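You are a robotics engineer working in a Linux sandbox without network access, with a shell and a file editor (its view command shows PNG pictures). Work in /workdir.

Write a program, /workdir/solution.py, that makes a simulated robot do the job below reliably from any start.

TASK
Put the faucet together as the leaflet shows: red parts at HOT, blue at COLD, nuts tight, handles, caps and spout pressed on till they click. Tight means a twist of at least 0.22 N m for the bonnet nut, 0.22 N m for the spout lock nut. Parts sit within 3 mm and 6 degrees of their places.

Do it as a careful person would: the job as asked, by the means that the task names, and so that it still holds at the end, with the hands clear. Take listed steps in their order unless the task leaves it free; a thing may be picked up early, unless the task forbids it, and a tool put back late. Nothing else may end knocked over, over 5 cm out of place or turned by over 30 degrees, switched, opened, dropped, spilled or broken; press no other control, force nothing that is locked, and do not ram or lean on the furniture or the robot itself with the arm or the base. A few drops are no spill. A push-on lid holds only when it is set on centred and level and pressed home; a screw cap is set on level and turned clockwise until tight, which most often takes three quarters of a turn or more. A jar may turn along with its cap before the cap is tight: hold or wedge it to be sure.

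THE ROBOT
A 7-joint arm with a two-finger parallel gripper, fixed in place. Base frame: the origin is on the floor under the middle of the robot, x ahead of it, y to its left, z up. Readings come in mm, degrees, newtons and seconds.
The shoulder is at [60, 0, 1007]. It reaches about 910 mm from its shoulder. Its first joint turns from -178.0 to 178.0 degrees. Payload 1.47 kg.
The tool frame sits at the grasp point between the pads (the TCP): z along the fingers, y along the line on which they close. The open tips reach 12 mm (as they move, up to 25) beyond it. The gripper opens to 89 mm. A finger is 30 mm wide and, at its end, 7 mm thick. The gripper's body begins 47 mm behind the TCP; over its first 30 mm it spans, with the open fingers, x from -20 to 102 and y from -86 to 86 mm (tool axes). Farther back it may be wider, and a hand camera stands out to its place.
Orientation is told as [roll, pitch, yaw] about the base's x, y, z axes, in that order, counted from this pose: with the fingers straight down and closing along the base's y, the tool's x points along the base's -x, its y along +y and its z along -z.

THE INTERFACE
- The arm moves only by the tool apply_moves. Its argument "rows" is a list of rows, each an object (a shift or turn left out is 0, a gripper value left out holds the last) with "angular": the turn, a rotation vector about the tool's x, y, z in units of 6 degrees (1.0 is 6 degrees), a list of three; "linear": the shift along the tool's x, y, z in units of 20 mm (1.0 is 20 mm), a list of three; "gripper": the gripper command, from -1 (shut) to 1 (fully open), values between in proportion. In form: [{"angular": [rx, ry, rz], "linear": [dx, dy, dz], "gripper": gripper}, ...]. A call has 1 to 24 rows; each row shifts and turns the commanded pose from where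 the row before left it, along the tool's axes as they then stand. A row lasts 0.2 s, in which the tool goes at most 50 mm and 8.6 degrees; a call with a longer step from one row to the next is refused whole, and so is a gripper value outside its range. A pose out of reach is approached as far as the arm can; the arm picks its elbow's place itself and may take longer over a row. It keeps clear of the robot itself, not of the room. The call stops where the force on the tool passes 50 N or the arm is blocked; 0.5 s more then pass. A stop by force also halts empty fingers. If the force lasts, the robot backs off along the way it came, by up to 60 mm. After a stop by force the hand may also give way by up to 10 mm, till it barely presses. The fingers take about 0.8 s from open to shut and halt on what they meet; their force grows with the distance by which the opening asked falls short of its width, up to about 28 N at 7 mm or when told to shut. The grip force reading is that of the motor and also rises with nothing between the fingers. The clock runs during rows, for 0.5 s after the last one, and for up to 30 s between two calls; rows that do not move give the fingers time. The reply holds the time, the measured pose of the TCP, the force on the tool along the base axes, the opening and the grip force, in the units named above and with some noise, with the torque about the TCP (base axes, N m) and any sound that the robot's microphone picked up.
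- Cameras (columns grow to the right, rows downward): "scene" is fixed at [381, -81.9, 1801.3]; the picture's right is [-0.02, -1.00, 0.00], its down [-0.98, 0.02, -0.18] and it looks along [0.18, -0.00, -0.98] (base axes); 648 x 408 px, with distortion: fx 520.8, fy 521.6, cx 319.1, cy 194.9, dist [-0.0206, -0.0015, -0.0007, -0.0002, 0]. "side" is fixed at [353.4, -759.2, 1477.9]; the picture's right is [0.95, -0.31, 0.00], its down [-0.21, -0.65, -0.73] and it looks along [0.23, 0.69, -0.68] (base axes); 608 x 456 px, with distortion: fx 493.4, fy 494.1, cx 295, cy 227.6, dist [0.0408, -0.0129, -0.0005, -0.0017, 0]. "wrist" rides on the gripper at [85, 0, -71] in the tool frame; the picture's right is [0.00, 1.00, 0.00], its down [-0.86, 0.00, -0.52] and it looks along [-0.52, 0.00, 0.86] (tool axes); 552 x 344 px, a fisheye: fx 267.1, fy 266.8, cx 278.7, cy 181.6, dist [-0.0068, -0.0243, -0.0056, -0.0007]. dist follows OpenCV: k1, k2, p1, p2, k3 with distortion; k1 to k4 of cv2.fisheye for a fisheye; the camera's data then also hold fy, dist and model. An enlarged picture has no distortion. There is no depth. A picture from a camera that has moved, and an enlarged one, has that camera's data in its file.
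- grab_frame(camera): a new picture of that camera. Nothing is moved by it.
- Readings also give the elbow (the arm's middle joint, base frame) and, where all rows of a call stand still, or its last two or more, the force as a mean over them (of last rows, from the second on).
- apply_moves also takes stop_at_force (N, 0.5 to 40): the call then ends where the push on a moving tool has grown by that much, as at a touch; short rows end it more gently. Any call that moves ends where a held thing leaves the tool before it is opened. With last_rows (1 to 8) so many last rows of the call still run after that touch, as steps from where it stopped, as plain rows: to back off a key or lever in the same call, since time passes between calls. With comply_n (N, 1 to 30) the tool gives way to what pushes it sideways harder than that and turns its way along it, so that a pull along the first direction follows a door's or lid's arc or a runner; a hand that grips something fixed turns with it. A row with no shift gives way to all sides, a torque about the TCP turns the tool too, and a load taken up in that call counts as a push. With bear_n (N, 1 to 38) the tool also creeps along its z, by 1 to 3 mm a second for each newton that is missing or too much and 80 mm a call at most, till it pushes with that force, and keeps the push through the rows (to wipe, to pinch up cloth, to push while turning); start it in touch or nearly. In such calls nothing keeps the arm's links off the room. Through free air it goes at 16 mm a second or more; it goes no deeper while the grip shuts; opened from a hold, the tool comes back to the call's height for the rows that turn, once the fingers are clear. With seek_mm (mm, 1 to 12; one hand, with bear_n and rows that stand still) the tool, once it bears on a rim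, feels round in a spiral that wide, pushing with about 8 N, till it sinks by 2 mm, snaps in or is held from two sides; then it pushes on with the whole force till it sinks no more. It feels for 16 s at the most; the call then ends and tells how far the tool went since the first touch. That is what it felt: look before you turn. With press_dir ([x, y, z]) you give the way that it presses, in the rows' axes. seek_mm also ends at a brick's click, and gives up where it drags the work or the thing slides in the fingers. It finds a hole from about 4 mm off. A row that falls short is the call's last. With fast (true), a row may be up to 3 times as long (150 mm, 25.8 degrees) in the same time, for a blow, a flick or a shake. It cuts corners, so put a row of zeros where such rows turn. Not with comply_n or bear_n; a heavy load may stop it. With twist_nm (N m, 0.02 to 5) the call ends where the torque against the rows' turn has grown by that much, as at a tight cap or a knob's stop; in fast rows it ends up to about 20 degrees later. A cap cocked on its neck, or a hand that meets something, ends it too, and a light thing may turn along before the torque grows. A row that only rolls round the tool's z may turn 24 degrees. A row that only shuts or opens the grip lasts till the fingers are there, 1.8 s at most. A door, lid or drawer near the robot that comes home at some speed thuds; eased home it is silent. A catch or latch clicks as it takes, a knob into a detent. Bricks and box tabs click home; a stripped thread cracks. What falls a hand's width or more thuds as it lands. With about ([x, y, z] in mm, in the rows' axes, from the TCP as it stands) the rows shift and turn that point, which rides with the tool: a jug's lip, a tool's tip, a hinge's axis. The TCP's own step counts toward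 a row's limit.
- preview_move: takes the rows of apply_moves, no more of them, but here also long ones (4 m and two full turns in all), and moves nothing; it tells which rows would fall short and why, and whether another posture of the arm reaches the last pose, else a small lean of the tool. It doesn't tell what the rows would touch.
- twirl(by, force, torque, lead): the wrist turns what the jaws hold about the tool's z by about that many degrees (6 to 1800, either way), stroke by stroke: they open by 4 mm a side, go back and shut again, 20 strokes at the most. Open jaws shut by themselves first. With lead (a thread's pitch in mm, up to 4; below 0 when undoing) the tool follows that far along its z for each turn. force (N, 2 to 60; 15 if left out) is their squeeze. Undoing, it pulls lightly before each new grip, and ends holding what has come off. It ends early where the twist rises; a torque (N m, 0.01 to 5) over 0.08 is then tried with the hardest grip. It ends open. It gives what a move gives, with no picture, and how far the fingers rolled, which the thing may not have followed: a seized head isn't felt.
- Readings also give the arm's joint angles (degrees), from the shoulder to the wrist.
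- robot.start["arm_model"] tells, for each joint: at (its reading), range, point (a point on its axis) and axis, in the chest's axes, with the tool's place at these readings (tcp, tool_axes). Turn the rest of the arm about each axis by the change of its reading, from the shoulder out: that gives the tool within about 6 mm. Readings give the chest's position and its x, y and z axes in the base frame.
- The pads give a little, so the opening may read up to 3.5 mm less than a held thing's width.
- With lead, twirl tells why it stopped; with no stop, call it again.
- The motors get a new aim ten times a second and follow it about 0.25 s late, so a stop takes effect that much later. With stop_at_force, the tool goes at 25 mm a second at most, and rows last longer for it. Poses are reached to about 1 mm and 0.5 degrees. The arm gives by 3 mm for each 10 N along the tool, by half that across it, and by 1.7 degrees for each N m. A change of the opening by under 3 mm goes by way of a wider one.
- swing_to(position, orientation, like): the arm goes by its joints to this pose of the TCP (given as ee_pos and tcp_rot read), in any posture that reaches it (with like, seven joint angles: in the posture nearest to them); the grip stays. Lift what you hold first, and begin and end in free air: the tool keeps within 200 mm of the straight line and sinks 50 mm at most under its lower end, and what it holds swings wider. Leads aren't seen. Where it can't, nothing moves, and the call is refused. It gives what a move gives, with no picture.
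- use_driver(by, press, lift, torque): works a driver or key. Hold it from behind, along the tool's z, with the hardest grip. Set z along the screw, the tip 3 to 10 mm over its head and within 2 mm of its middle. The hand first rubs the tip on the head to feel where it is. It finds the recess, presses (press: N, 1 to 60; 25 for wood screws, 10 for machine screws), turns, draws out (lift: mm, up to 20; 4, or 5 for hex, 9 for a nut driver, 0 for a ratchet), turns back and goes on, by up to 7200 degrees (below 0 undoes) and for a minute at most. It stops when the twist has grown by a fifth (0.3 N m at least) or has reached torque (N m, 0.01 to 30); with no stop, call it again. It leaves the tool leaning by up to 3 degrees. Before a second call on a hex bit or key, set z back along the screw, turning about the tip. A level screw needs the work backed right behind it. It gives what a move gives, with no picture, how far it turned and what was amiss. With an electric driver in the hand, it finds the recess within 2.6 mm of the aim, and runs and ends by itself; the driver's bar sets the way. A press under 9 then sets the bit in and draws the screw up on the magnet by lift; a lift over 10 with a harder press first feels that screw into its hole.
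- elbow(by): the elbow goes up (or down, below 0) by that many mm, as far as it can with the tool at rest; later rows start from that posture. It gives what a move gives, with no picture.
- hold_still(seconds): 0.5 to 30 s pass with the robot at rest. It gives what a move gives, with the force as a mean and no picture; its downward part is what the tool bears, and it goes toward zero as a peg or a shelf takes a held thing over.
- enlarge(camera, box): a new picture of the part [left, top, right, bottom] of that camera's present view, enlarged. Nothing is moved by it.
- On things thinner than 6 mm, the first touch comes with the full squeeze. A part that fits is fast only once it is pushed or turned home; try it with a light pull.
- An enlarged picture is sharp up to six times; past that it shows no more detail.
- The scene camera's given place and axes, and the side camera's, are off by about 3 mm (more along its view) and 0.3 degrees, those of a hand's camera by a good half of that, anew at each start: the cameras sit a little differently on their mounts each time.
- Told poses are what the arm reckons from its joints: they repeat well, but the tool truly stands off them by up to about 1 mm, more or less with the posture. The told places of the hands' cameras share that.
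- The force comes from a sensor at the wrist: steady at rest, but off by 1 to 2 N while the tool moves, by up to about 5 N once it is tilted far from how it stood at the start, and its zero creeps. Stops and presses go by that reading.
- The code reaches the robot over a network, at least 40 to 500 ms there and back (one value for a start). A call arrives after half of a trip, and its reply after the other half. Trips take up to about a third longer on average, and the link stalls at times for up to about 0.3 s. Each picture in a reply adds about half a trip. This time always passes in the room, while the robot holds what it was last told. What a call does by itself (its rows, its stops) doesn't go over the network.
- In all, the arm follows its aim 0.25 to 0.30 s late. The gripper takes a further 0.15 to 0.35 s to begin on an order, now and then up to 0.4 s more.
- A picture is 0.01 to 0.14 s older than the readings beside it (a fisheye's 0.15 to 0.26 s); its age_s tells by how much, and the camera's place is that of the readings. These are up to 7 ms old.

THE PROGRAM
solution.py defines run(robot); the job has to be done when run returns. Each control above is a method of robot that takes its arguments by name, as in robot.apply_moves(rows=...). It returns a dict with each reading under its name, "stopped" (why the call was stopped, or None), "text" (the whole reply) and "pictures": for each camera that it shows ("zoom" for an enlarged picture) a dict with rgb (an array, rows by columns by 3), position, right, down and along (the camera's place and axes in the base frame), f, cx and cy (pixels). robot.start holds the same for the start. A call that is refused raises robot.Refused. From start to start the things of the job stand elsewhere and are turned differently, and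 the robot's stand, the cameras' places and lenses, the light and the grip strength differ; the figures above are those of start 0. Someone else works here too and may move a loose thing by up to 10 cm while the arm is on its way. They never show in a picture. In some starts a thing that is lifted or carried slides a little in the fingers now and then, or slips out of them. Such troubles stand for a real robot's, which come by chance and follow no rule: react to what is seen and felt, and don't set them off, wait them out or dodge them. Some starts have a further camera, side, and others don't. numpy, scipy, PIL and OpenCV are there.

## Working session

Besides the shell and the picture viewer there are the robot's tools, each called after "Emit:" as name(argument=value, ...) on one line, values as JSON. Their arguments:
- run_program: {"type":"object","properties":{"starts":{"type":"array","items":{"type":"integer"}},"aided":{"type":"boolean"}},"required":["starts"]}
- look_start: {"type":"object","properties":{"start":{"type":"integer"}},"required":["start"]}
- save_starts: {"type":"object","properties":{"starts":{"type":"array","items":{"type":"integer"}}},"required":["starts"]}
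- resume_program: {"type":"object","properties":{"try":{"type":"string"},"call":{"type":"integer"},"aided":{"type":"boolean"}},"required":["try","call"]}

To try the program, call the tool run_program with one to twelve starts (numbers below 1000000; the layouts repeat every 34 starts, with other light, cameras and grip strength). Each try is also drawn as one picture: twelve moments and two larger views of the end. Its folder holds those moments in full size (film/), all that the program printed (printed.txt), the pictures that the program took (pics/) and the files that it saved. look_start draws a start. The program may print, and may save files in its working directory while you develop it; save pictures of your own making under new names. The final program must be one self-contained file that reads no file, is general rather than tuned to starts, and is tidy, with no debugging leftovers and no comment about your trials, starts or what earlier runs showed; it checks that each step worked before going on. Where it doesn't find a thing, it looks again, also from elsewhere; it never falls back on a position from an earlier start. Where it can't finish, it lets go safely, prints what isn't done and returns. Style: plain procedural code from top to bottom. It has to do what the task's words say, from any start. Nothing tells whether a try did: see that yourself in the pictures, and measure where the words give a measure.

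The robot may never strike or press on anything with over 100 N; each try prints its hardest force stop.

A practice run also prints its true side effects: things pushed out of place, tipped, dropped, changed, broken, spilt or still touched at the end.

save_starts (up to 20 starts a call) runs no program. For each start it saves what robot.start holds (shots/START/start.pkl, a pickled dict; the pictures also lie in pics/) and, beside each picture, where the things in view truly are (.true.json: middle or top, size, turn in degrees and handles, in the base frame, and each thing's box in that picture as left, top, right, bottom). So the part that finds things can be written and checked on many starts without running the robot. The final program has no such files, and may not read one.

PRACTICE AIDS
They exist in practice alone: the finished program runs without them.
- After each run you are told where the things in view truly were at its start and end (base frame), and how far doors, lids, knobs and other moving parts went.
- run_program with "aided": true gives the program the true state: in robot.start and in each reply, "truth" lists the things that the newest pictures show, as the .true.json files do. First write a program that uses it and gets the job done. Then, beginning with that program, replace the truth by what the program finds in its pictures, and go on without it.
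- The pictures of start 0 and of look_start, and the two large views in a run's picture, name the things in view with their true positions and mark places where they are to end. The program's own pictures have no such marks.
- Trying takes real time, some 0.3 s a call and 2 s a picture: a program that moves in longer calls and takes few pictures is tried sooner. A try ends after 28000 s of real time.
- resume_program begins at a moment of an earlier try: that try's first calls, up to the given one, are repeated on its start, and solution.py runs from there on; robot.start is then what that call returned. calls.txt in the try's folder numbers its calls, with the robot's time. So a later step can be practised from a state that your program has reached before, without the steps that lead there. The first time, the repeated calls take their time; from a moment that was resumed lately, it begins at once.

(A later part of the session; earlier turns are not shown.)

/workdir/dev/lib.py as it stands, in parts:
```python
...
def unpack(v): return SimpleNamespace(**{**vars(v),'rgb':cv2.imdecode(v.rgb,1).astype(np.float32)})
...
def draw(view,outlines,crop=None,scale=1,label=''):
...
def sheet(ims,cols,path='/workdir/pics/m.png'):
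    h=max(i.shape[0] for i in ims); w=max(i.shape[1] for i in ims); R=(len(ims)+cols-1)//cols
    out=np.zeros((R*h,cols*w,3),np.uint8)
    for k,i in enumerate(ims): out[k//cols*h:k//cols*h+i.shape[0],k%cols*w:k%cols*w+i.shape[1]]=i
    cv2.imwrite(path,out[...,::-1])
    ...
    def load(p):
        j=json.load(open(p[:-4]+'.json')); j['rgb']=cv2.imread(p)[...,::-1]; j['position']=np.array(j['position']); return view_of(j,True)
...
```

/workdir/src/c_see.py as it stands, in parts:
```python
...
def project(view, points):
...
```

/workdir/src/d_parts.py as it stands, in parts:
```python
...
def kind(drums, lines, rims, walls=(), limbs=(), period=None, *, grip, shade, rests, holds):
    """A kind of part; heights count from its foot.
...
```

View /workdir/pics/m.png

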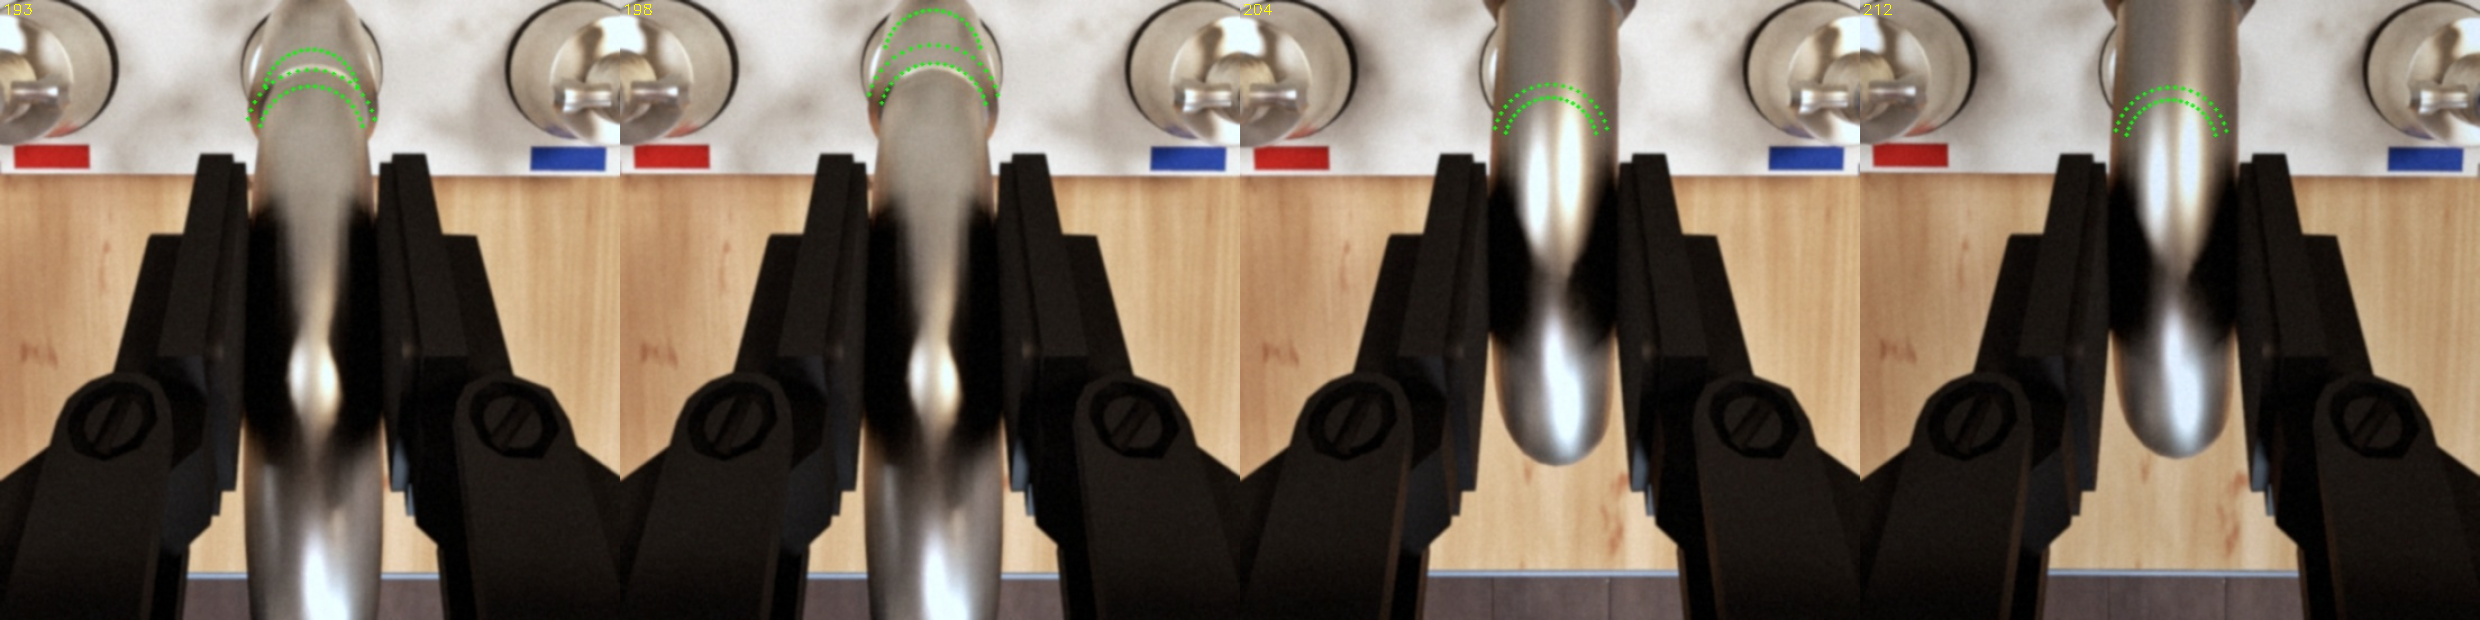

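```bash
cd /workdir; cat > /tmp/h.py <<'E'
exec(open('/workdir/dev/lib.py').read())
H=[]
for d in sorted(glob.glob('/workdir/runs/03[13]_*')):
    F=pickle.load(open(d+'/fits.pkl','rb'))['fits']; last=None
    for f in F:
        if f['who']=='fitted' and f['part'].kind in ('rod','spout'):
            key=tuple(f['tcp'].round(2))
            if key!=last: f['run']=d.split('/')[-1]; H.append(f)
            last=key
pickle.dump(H,open('/workdir/dev/held.pkl','wb'))
for k,f in enumerate(H): print(k,f['run'][:3]+f['run'][9:],f['n'],f['part'].kind[0],'L%.0f'%np.degrees(np.arcsin(f['axes'][2,0])),'%.2f'%f['share'],end=' | ')
ims=[];seen=set()
for k,f in enumerate(H):
    if f['part'].kind=='spout' and f['run'] not in seen:
        seen.add(f['run']); v=unpack(f['view']); p=f['part']; p.fallen=False
        c=project(v,p.foot+[0,0,55]); s=v.focus[0]/np.linalg.norm(p.foot+[0,0,55]-v.eye)*26
        im=draw(v,[],crop=[c[0]-s,max(c[1]-1.2*s,0),c[0]+s,max(c[1]-1.2*s,0)+2.4*s],scale=150/s,label=f"{k} L{np.degrees(np.arcsin(f['axes'][2,0])):.0f}")
        ims.append(im)
sheet(ims,6)
E
python3 /tmp/h.py
```

```text
0 03134 61 r L12 0.89 | 1 03134 65 s L24 0.90 | 2 03139 65 r L12 0.93 | 3 03139 69 s L30 0.85 | 4 03140 68 r L0 0.93 | 5 03140 72 s L30 0.59 | 6 03140 77 s L24 0.88 | 7 03140 78 s L25 0.85 | 8 03140 79 s L26 0.87 | 9 03140 80 s L27 0.83 | 10 03140 81 s L28 0.82 | 11 03140 82 s L28 0.85 | 12 03140 83 s L28 0.82 | 13 03140 84 s L27 0.85 | 14 03140 85 s L27 0.82 | 15 03140 86 s L28 0.85 | 16 03140 87 s L28 0.85 | 17 03140 88 s L29 0.77 | 18 03140 93 s L29 0.83 | 19 03140 94 s L29 0.82 | 20 03140 95 s L29 0.83 | 21 03140 96 s L28 0.90 | 22 03140 97 s L28 0.87 | 23 03143 65 r L12 0.96 | 24 03143 69 s L42 0.45 | 25 03144 58 r L-0 0.92 | 26 03144 62 s L23 0.88 | 27 03145 58 r L0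 0.93 | 28 03145 62 s L24 0.88 | 29 03146 54 r L12 0.93 | 30 03146 58 s L30 0.53 | 31 03146 63 s L31 0.61 | 32 03146 68 s L33 0.40 | 33 03146 73 s L33 0.49 | 34 03146 78 s L35 0.32 | 35 03146 83 s L35 0.30 | 36 03146 88 s L34 0.42 | 37 03146 93 s L35 0.32 | 38 03146 98 s L35 0.37 | 39 03147 57 r L-0 0.95 | 40 03147 61 s L24 0.85 | 41 03335 72 r L12 0.96 | 42 03335 76 s L42 0.54 | 43 03337 110 r L-0 0.56 | 44 03337 116 r L-2 0.55 | 45 03337 123 r L3 0.66 | 46 03337 130 r L3 0.76 | 47 03337 137 r L3 0.68 | 48 03337 144 r L3 0.69 | 49 03337 151 r L3 0.67 | 50 03337 158 r L2 0.61 | 51 03337 164 r L-1 0.63 | 52 03337 171 r L-1 0.55 | 53 03337 177 r L-5 0.37 | 54 03337 184 r L5 0.49 | 55 03337 193 s L24 0.43 | 56 03337 199 s L24 0.47 | 57 03337 205 s L25 0.48 | 58 03337 211 s L24 0.57 | 59 03337 217 s L24 0.48 | 60 03337 223 s L24 0.48 | 61 03337 229 s L24 0.55 | 62 03337 235 s L30 0.70 | 63 03337 241 s L29 0.62 | 64 03337 247 s L30 0.68 | 65 03337 253 s L30 0.57 | 66 03337 260 s L66 0.60 | 67 03337 266 s L56 0.72 | 68 03337 272 s L57 0.82 | 69 03337 273 s L57 0.75 | 70 03337 279 s L57 0.75 | 71 03337 285 s L57 0.82 | 72 03337 286 s L57 0.68 | 73 03337 292 s L55 0.80 | 74 03337 293 s L55 0.82 | 75 03337 294 s L55 0.72 | 76 03337 300 s L55 0.75 | 77 03337 306 s L55 0.78 | 78 03337 312 s L55 0.68 | 79 03337 318 s L55 0.80 | 80 03337 319 s L55 0.78 | 81 03337 325 s L55 0.78 | 82 03337 331 s L55 0.78 | 83 03337 337 s L55 0.80 | 84 03337 338 s L55 0.82 | 85 03337 339 s L54 0.80 | 86 03337 340 s L55 0.68 | 87 03337 346 s L55 0.75 | 88 03337 352 s L54 0.78 | 89 03337 358 s L54 0.78 | 90 03337 364 s L54 0.75 | 91 03337 370 s L54 0.75 | 92 03337 376 s L54 0.75 | 93 03337 382 s L54 0.75 | 94 03337 388 s L54 0.70 | 95 03337 394 s L55 0.75 | 96 03337 400 s L55 0.72 | 97 03337 406 s L54 0.72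 | 98 03337 412 s L54 0.75 | 99 03337 418 s L54 0.78 | 100 03337 424 s L55 0.70 | 101 03337 430 s L54 0.70 | 102 03337 436 s L54 0.70 | 103 03337 442 s L54 0.75 | 104 03340 83 r L0 0.92 | 105 03340 87 s L30 0.88 | 106 03340 88 s L29 0.78 | 107 03340 94 s L29 0.80 | 108 03340 95 s L29 0.80 | 109 03340 96 s L29 0.85 | 110 03340 97 s L29 0.85 | 111 03340 98 s L28 0.82 | 112 03346 72 r L12 0.53 | 
```

View /workdir/pics/m.png

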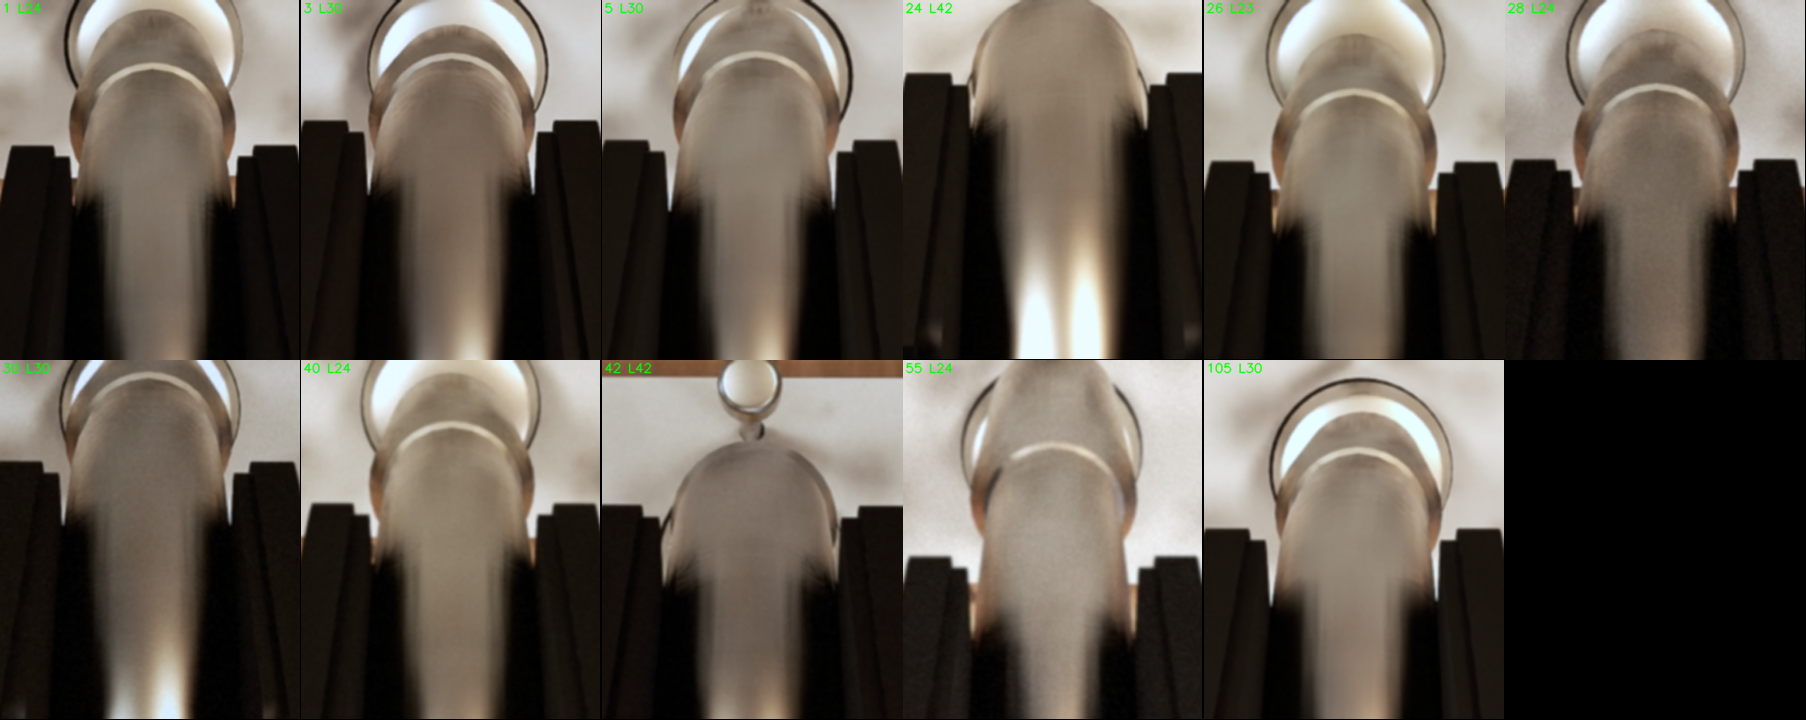

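```bash
cd /workdir; wc -l src/*.py; cat src/a_base.py src/b_space.py
```

```text
  153 src/a_base.py
  199 src/b_space.py
  282 src/c_see.py
  163 src/d_parts.py
  252 src/da_find.py
   35 src/db_steps.py
  185 src/e_grasp.py
  368 src/f_handle.py
   39 src/g_run.py
 1676 total
"""Puts the widespread faucet together as its leaflet shows.

Lengths are in mm and angles in degrees. Once the deck is found, places are told in its
frame: the origin is on the floor under the middle post, x points to the leaflet, y to the
HOT side and z up. A pose of the hand is [x, y, z, heading, lean]: the TCP, the direction
in which the hand's camera stands out, and how far the fingers point that way.
"""
from collections import Counter
from itertools import product
from types import SimpleNamespace

import cv2
import numpy as np
from scipy.ndimage import maximum_filter1d, uniform_filter1d
from scipy.optimize import least_squares
from scipy.sparse import csr_matrix
from scipy.sparse.csgraph import dijkstra
from scipy.spatial import cKDTree
from scipy.spatial.transform import Rotation

TABLE = 740.0
DECK = 798.0
HOT, MIDDLE, COLD, ROD_HOLE = (0.0, 101.6), (0.0, 0.0), (0.0, -101.6), (38.0, 0.0)
FINGERS_DOWN = np.diag([-1.0, 1.0, -1.0])
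UP = np.array([0.0, 0.0, 1.0])
WIDE_OPEN = 88.8

# What is known at the moment: the robot's readings, the deck's place and the parts.
S = SimpleNamespace()


class Trouble(Exception):
    """A step did not work."""


# ---------------------------------------------------------------- frames and robot calls

def about(axis, angle):
    return Rotation.from_euler(axis, angle, degrees=True).as_matrix()


def unit(vector):
    return vector / (np.linalg.norm(vector, axis=-1, keepdims=True) + 1e-12)


def wrap(angle, period=360):
    return (angle + period / 2) % period - period / 2


def bearing(vector):
    return np.degrees(np.arctan2(vector[1], vector[0]))


def hand_axes(heading, lean):
    return about("z", heading + 180) @ FINGERS_DOWN @ about("y", lean)


def outward(place):
    """The direction from the shoulder to a place."""
    return bearing(place[:2] - S.shoulder[:2])


def make_pose(tcp, heading, lean):
    return np.r_[tcp, outward(tcp) + wrap(heading - outward(tcp)), lean]


def shifted(pose, shift):
    return pose + np.r_[shift, 0, 0]


def note(reply):
    S.reply = reply
    S.opening = reply["opening"]
    S.shoulder = S.frame.T @ (np.add(reply["chest position"], [60, 0, 0]) - S.origin)
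    S.tcp = S.frame.T @ (reply["ee_pos"] - S.origin)
    S.axes = S.frame.T @ about("xyz", reply["tcp_rot"]) @ FINGERS_DOWN
    S.force = S.frame.T @ reply["ft_force"]
    S.pose = make_pose(S.tcp, bearing(S.axes[:, 1]) + 90, np.degrees(np.arcsin(S.axes[2, 0])))
    S.clicked = S.clicked or "snap" in reply["text"] or "click" in reply["text"]
    return reply


def move_frame(place, turn):
    """Puts the frame's origin at a place of the present frame and turns it."""
    S.origin = S.origin + S.frame @ [place[0], place[1], 0]
    S.frame = S.frame @ about("z", turn)
    note(S.reply)


def send(rows, **options):
    """Runs rows; True if they all ran."""
    for first in range(0, len(rows), 24):
        reply = note(S.robot.apply_moves(rows=rows[first:first + 24], **options))
        if reply["stopped"] or "out of reach" in reply["text"]:
            return False
    return True


def grip_value(opening):
    return float(np.clip(2 * opening / WIDE_OPEN - 1, -1, 1))


def set_grip(opening):
    send([{"gripper": grip_value(opening)}])


def nudge(shift, **options):
    """Shifts the hand by a few mm, however it is turned."""
    return send([{"linear": (S.axes.T @ shift / 20).tolist()}, {}, {}], **options)


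def steps_between(start, end, pace):
    count = max(np.linalg.norm(end[:3] - start[:3]) / pace, np.linalg.norm(end[3:] - start[3:]) / 6.5)
    return np.linspace(start, end, int(count) + 2)[1:]


def rows_through(poses, widest_turn):
    rows, tcp, axes = [], S.tcp, S.axes
    for pose in poses:
        turn = Rotation.from_matrix(axes.T @ hand_axes(*pose[3:])).as_rotvec(degrees=True)
        turn *= min(1, widest_turn / (np.linalg.norm(turn) + 1e-9))
        rows.append({"linear": (axes.T @ (pose[:3] - tcp) / 20).tolist(), "angular": (turn / 6).tolist()})
        tcp, axes = pose[:3], axes @ Rotation.from_rotvec(turn, degrees=True).as_matrix()
    return rows


def follow(poses, pace=35.0, rest=1, opening=None, **options):
    """Moves the hand through these poses, `pace` mm a row; True if nothing stopped it."""
    steps = np.vstack([steps_between(a, b, pace) for a, b in zip([S.pose, *poses], poses)])
    rows = rows_through(steps, 8.5) + [{} for _ in range(rest)]
    if opening is not None:
        rows[0]["gripper"] = grip_value(opening)
    return send(rows, **options)


def can_follow(poses):
    """Whether the arm gets through these poses from the posture that it is in."""
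    some = [poses[k] for k in np.unique(np.linspace(0, len(poses) - 1, 24).round().astype(int))]
    return "fall short" not in S.robot.preview_move(rows=rows_through(some, 180))["text"]


def swing(pose):
    """Goes to a pose in free air by the joints, with the elbow upright; False if there is no way."""
    tcp = S.origin + S.frame @ pose[:3]
    turn = Rotation.from_matrix(S.frame @ hand_axes(*pose[3:]) @ FINGERS_DOWN).as_euler("xyz", degrees=True)
    posture = [bearing(tcp - [60, 0, 0]), 0, 0, 100, 0, 70, outward(pose) - pose[3]]
    try:
        note(S.robot.swing_to(position=tcp.tolist(), orientation=turn.tolist(), like=[float(a) for a in posture]))
    except S.robot.Refused:
        return False
    return True


# ---------------------------------------------------------------- room to move

def block(x0, x1, y0, y1, top, bottom=TABLE):
    return [(x0 + x1) / 2, (y0 + y1) / 2, (x1 - x0) / 2, (y1 - y0) / 2, 0, bottom, top, 0]


def column(place, radius, top, bottom=TABLE):
    return [place[0], place[1], 0, 0, radius, bottom, top, 0]


def solids_of(part):
    """A part as balls, or as columns and balls if it is upright."""
    drums, balls = ([], balls_of(part)) if part.axes[2, 2] < 0.98 else (KINDS[part.kind].drums, limbs_of(part))
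    return [column(part.foot, radius, part.foot[2] + top, part.foot[2] + bottom) for radius, bottom, top in drums] + \
        [[x, y, 0, 0, 0, z, z, radius] for x, y, z, radius in balls]


def solids(without=(), over=0.0):
    """All that stands on the table and is higher than `over`."""
    found = [block(-45, 56, -160, 160, 750.5), block(-38, 54, -142, 142, 786), block(-42, 54, -142, 142, DECK, 784),
             column(HOT, 14, 822), column(COLD, 14, 822), column(MIDDLE, 14, 822), column(MIDDLE, 8.5, 858)]
    found += S.stands
    for part in S.loose + S.fitted:
        if not any(part is other for other in without):
            found += solids_of(part)
    found = np.array(found, np.float32)
    return found[found[:, 6] + found[:, 7] > over]


def sideways(x, y, things):
    """How far each place is from each solid's core, seen from above."""
    dx = np.abs(x[:, None] - things[:, 0]) - things[:, 2]
    dy = np.abs(y[:, None] - things[:, 1]) - things[:, 3]
    return np.hypot(np.maximum(dx, 0), np.maximum(dy, 0)) + np.minimum(np.maximum(dx, dy), 0) - things[:, 4]


def distances(points, things):
    """How far each point is from the nearest of the solids and the leaflet."""
    x, y, z = np.asarray(points, np.float32).T
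    nearest = np.maximum(np.maximum((87 - x) * 0.866 + (z - TABLE) * 0.5, np.abs(y) - 217), z - 1010)
    things = things[things[:, 6] > z.min() - 60]
    if len(things):
        side, above = sideways(x, y, things), np.maximum(z[:, None] - things[:, 6], things[:, 5] - z[:, None])
        apart = np.where((side > 0) & (above > 0), np.hypot(side, above), np.maximum(side, above)) - things[:, 7]
        nearest = np.minimum(nearest, apart.min(axis=1))
    return nearest


def tip_reach(opening):
    """How far the finger tips stand beyond the TCP."""
    return np.sqrt(55 ** 2 - (opening / 2 - 8) ** 2) - 29.5


def lattice(low, high, counts, radius):
    points = np.array(list(product(*[np.linspace(*span) for span in zip(low, high, counts)])))
    return np.c_[points, np.full(len(points), radius)]


def hand_balls(opening, trim=0.0):
    """The hand as balls [x, y, z, radius] in the tool's frame; they are generous unless trimmed."""
    tip, inner = tip_reach(opening), opening / 2
    elbow = np.interp(opening, [0, 31, 58, 89], [51, 66, 76, 86]) - 6
    elbow_z = np.interp(opening, [0, 31, 58, 89], [-39, -46, -56, -68])
    finger = np.vstack([
        lattice([-16, inner, tip - 7], [16, inner + 7, tip], [7, 2, 2], 0),
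        lattice([-16, inner, tip - 38], [16, inner + 13, tip - 7], [5, 2, 5], 0),
        np.linspace([0, inner + 10, tip - 46, 11], [0, elbow, elbow_z, 10], 6),
        np.linspace([0, elbow, elbow_z, 10], [0, 40, -100, 14], 5)])
    body = np.vstack([
        lattice([-14, -44, -54], [22, 44, -54], [4, 8, 1], 10),
        lattice([-14, -39, -105], [18, 39, -70], [2, 5, 3], 16),
        lattice([-49, -10, -114], [-40, 10, -88], [2, 3, 3], 11),
        np.linspace([0, 0, -130, 44], [0, 0, -280, 56], 6),
        np.linspace([35, 0, -125, 15], [85, 0, -92, 15], 5),
        [[92, 0, -80, 23]]])
    balls = np.vstack([finger, finger * [1, -1, 1, 1], body])
    return np.c_[balls[:, :3], np.maximum(balls[:, 3] - trim, 0)]


def room(pose, balls, things):
    """The least gap between the hand at a pose and the things about it."""
    points = pose[:3] + balls[:, :3] @ hand_axes(*pose[3:]).T
    return (distances(points, things) - balls[:, 3]).min()


def reachable(pose, leeway=0):
    """Whether the arm gets to a pose without stretching fully or winding up its wrist."""
    along = hand_axes(*pose[3:])[:, 2]
    wrist = pose[:3] - 247 * along - S.shoulder
    ahead = wrist @ along
    span = np.hypot(ahead, np.linalg.norm(wrist - ahead * along) - 76)
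    return span < 636 + leeway and np.hypot(*wrist[:2]) > 170 and abs(pose[3] - outward(pose)) < 160


def clear_height(pose, balls, things, gap):
    """How high the TCP must be for the hand to pass over all that is under it."""
    x, y, z = np.float32(balls[:, :3] @ hand_axes(*pose[3:]).T + [pose[0], pose[1], 0]).T
    radius = np.float32(balls[:, 3] + gap)
    over = (radius[:, None] + things[:, 7]) ** 2 - np.maximum(sideways(x, y, things), 0) ** 2
    heights = np.where(over > 0, things[:, 6] + np.sqrt(np.abs(over)), TABLE + radius[:, None]).max(axis=1)
    over = radius ** 2 - np.maximum(np.abs(y) - 217, 0) ** 2
    leaflet = np.minimum(TABLE + (x - 87) * 1.732 + np.sqrt(np.abs(over)), 1010) + np.sqrt(np.abs(over))
    return (np.maximum(heights, leaflet * (over > 0)) - z).max()


def cheapest_track(start, goal, least_height):
    """The poses on the way between two that stays lowest, and away from the table's edges."""
    low, high = np.minimum(start, goal)[:2] - [130, 90], np.maximum(start, goal)[:2] + [50, 90]
    cells = np.vstack([start[:2], goal[:2], list(product(np.arange(low[0], high[0], 14), np.arange(low[1], high[1], 14)))])
    come, left = (np.linalg.norm(cells - pose[:2], axis=1)[:, None] for pose in (start, goal))
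    poses = start + (goal - start) * come / (come + left + 1e-9)
    poses[:, :2] = cells
    poses[:, 2] = [least_height(pose) for pose in poses]
    near_edge, behind_deck = (cells[:, 0] < -205) | (np.abs(cells[:, 1]) > 285), cells[:, 0] > 40
    costs = 1 + ((poses[:, 2] - poses[:, 2].min()) / 14) ** 1.5 + 3 * near_edge + 30 * behind_deck
    costs += [1e4 * (not reachable(pose)) + 100 * (not reachable(shifted(pose, [6, 0, 30]))) for pose in poses]
    a, b = cKDTree(cells).query_pairs(21, output_type="ndarray").T
    links = csr_matrix(((np.linalg.norm(cells[a] - cells[b], axis=1) + 0.1) * (costs[a] + costs[b]), (a, b)), (len(cells),) * 2)
    towards, track = dijkstra(links, directed=False, indices=1, return_predecessors=True)[1], [0]
    while track[-1] != 1:
        track.append(towards[track[-1]])
    return [start, *uniform_filter1d(poses[track], 3, axis=0)[1:-1], goal]


def drawn_in(pose):
    return shifted(pose, about("z", outward(pose)) @ [-70, 0, 0])


def plan_route(start, goal, opening):
    """Poses that lead to a goal over all that is in the way, or None; a held part is carried low, with room to sag."""
    openings = np.linspace(S.opening, opening, int(abs(opening - S.opening) / 30) + 2)
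    balls, things = np.vstack([hand_balls(width) for width in openings[bool(S.held):]]), solids()
    if S.held:
        balls = np.vstack([balls, balls_of(S.held)])
    else:
        things = np.vstack([things, np.float32(block(-900, 900, -900, 900, TABLE + 58))])
    for gap, manner in product((10, 5), ("lowest", "drawn in") if S.held else ("straight", "drawn in", "lowest")):
        raised = things + np.float32([0, 0, 0, 0, 0, 0, 12 * (S.held is not None and gap == 10), 0])

        def least_height(pose):
            return max(clear_height(pose, balls, raised, gap), 0 if S.held else pose[2])

        track = [start, drawn_in(start), drawn_in(goal), goal] if manner == "drawn in" else [start, goal]
        if manner == "lowest":
            track = cheapest_track(start, goal, least_height)
        poses = np.vstack([start] + [steps_between(a, b, 22 if S.held else 36) for a, b in zip(track, track[1:])])
        between = [least_height((a + b) / 2) for a, b in zip(poses, poses[1:])]
        poses[:, 2] = maximum_filter1d([least_height(pose) for pose in poses], 3)
        poses[:, 2] = np.max([poses[:, 2], between + [0], [0] + between], axis=0)
        poses[0, 2], poses[-1, 2] = max(poses[0, 2], start[2]), max(poses[-1, 2], goal[2])
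        plumb = np.vstack([steps_between(start, poses[0], 10), steps_between(goal, poses[-1], 10)])
        if all(reachable(pose, 5) for pose in poses[len(poses) // 8:]) and \
                all(room(pose, balls, solids()) > min(room(start, balls, solids()) - 2, 0) for pose in plumb):
            route = [start, *poses, goal]
            return [b for a, b in zip(route, route[1:]) if np.abs(b - a).max() > 0.5] or [goal]
    return None


def travel(goal, opening=None):
    """Takes the hand to a pose; if it is stopped, the way that it came is its way out."""
    start, route = S.pose, plan_route(S.pose, goal, S.opening if opening is None else opening)
    if route is None:
        raise Trouble("no free way for the hand")
    if not follow(route, 22 if S.held else 37, 2, opening):
        passed = np.argmin([np.linalg.norm(pose - S.pose) for pose in route])
        S.way_out = [start, *route[:passed]][::-1][:4]
        raise Trouble("the arm was stopped on its way")


def home():
    """A pose high over the front of the table."""
    return make_pose(np.array([-180, 0, 1070.0]), outward(np.zeros(3)), 0)


def can_travel(goal, opening, *then):
    """Whether there is a way to a goal, and on through further poses, that the arm can follow."""
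    route = plan_route(S.pose, goal, opening)
    return route is not None and can_follow([*route, *then])


def upright():
    _, _, upper_arm, _, forearm, wrist, _ = S.reply["joint angles"]
    return abs(upper_arm) < 60 and abs(forearm) < 100 and wrist > 10


def right_posture():
    """Brings the arm back into its upright posture if its elbow has wandered or its wrist has flipped."""
    if upright():
        return
    for _ in range(2):
        for x, (turn, lean) in product((-180, -100), ((0, 0), (0, 55), (S.pose[3] - outward(S.pose), S.pose[4]), (60, 30), (-60, 30))):
            place = np.array([x, np.clip(S.pose[1], -120, 120), 1060])
            pose = make_pose(place, outward(place) + turn, lean)
            if can_travel(pose, S.opening):
                travel(pose)
                if swing(home()) or (swing(pose) and swing(home())):
                    return
        note(S.robot.elbow(by=300))
    raise Trouble("the arm could not be brought upright")
```

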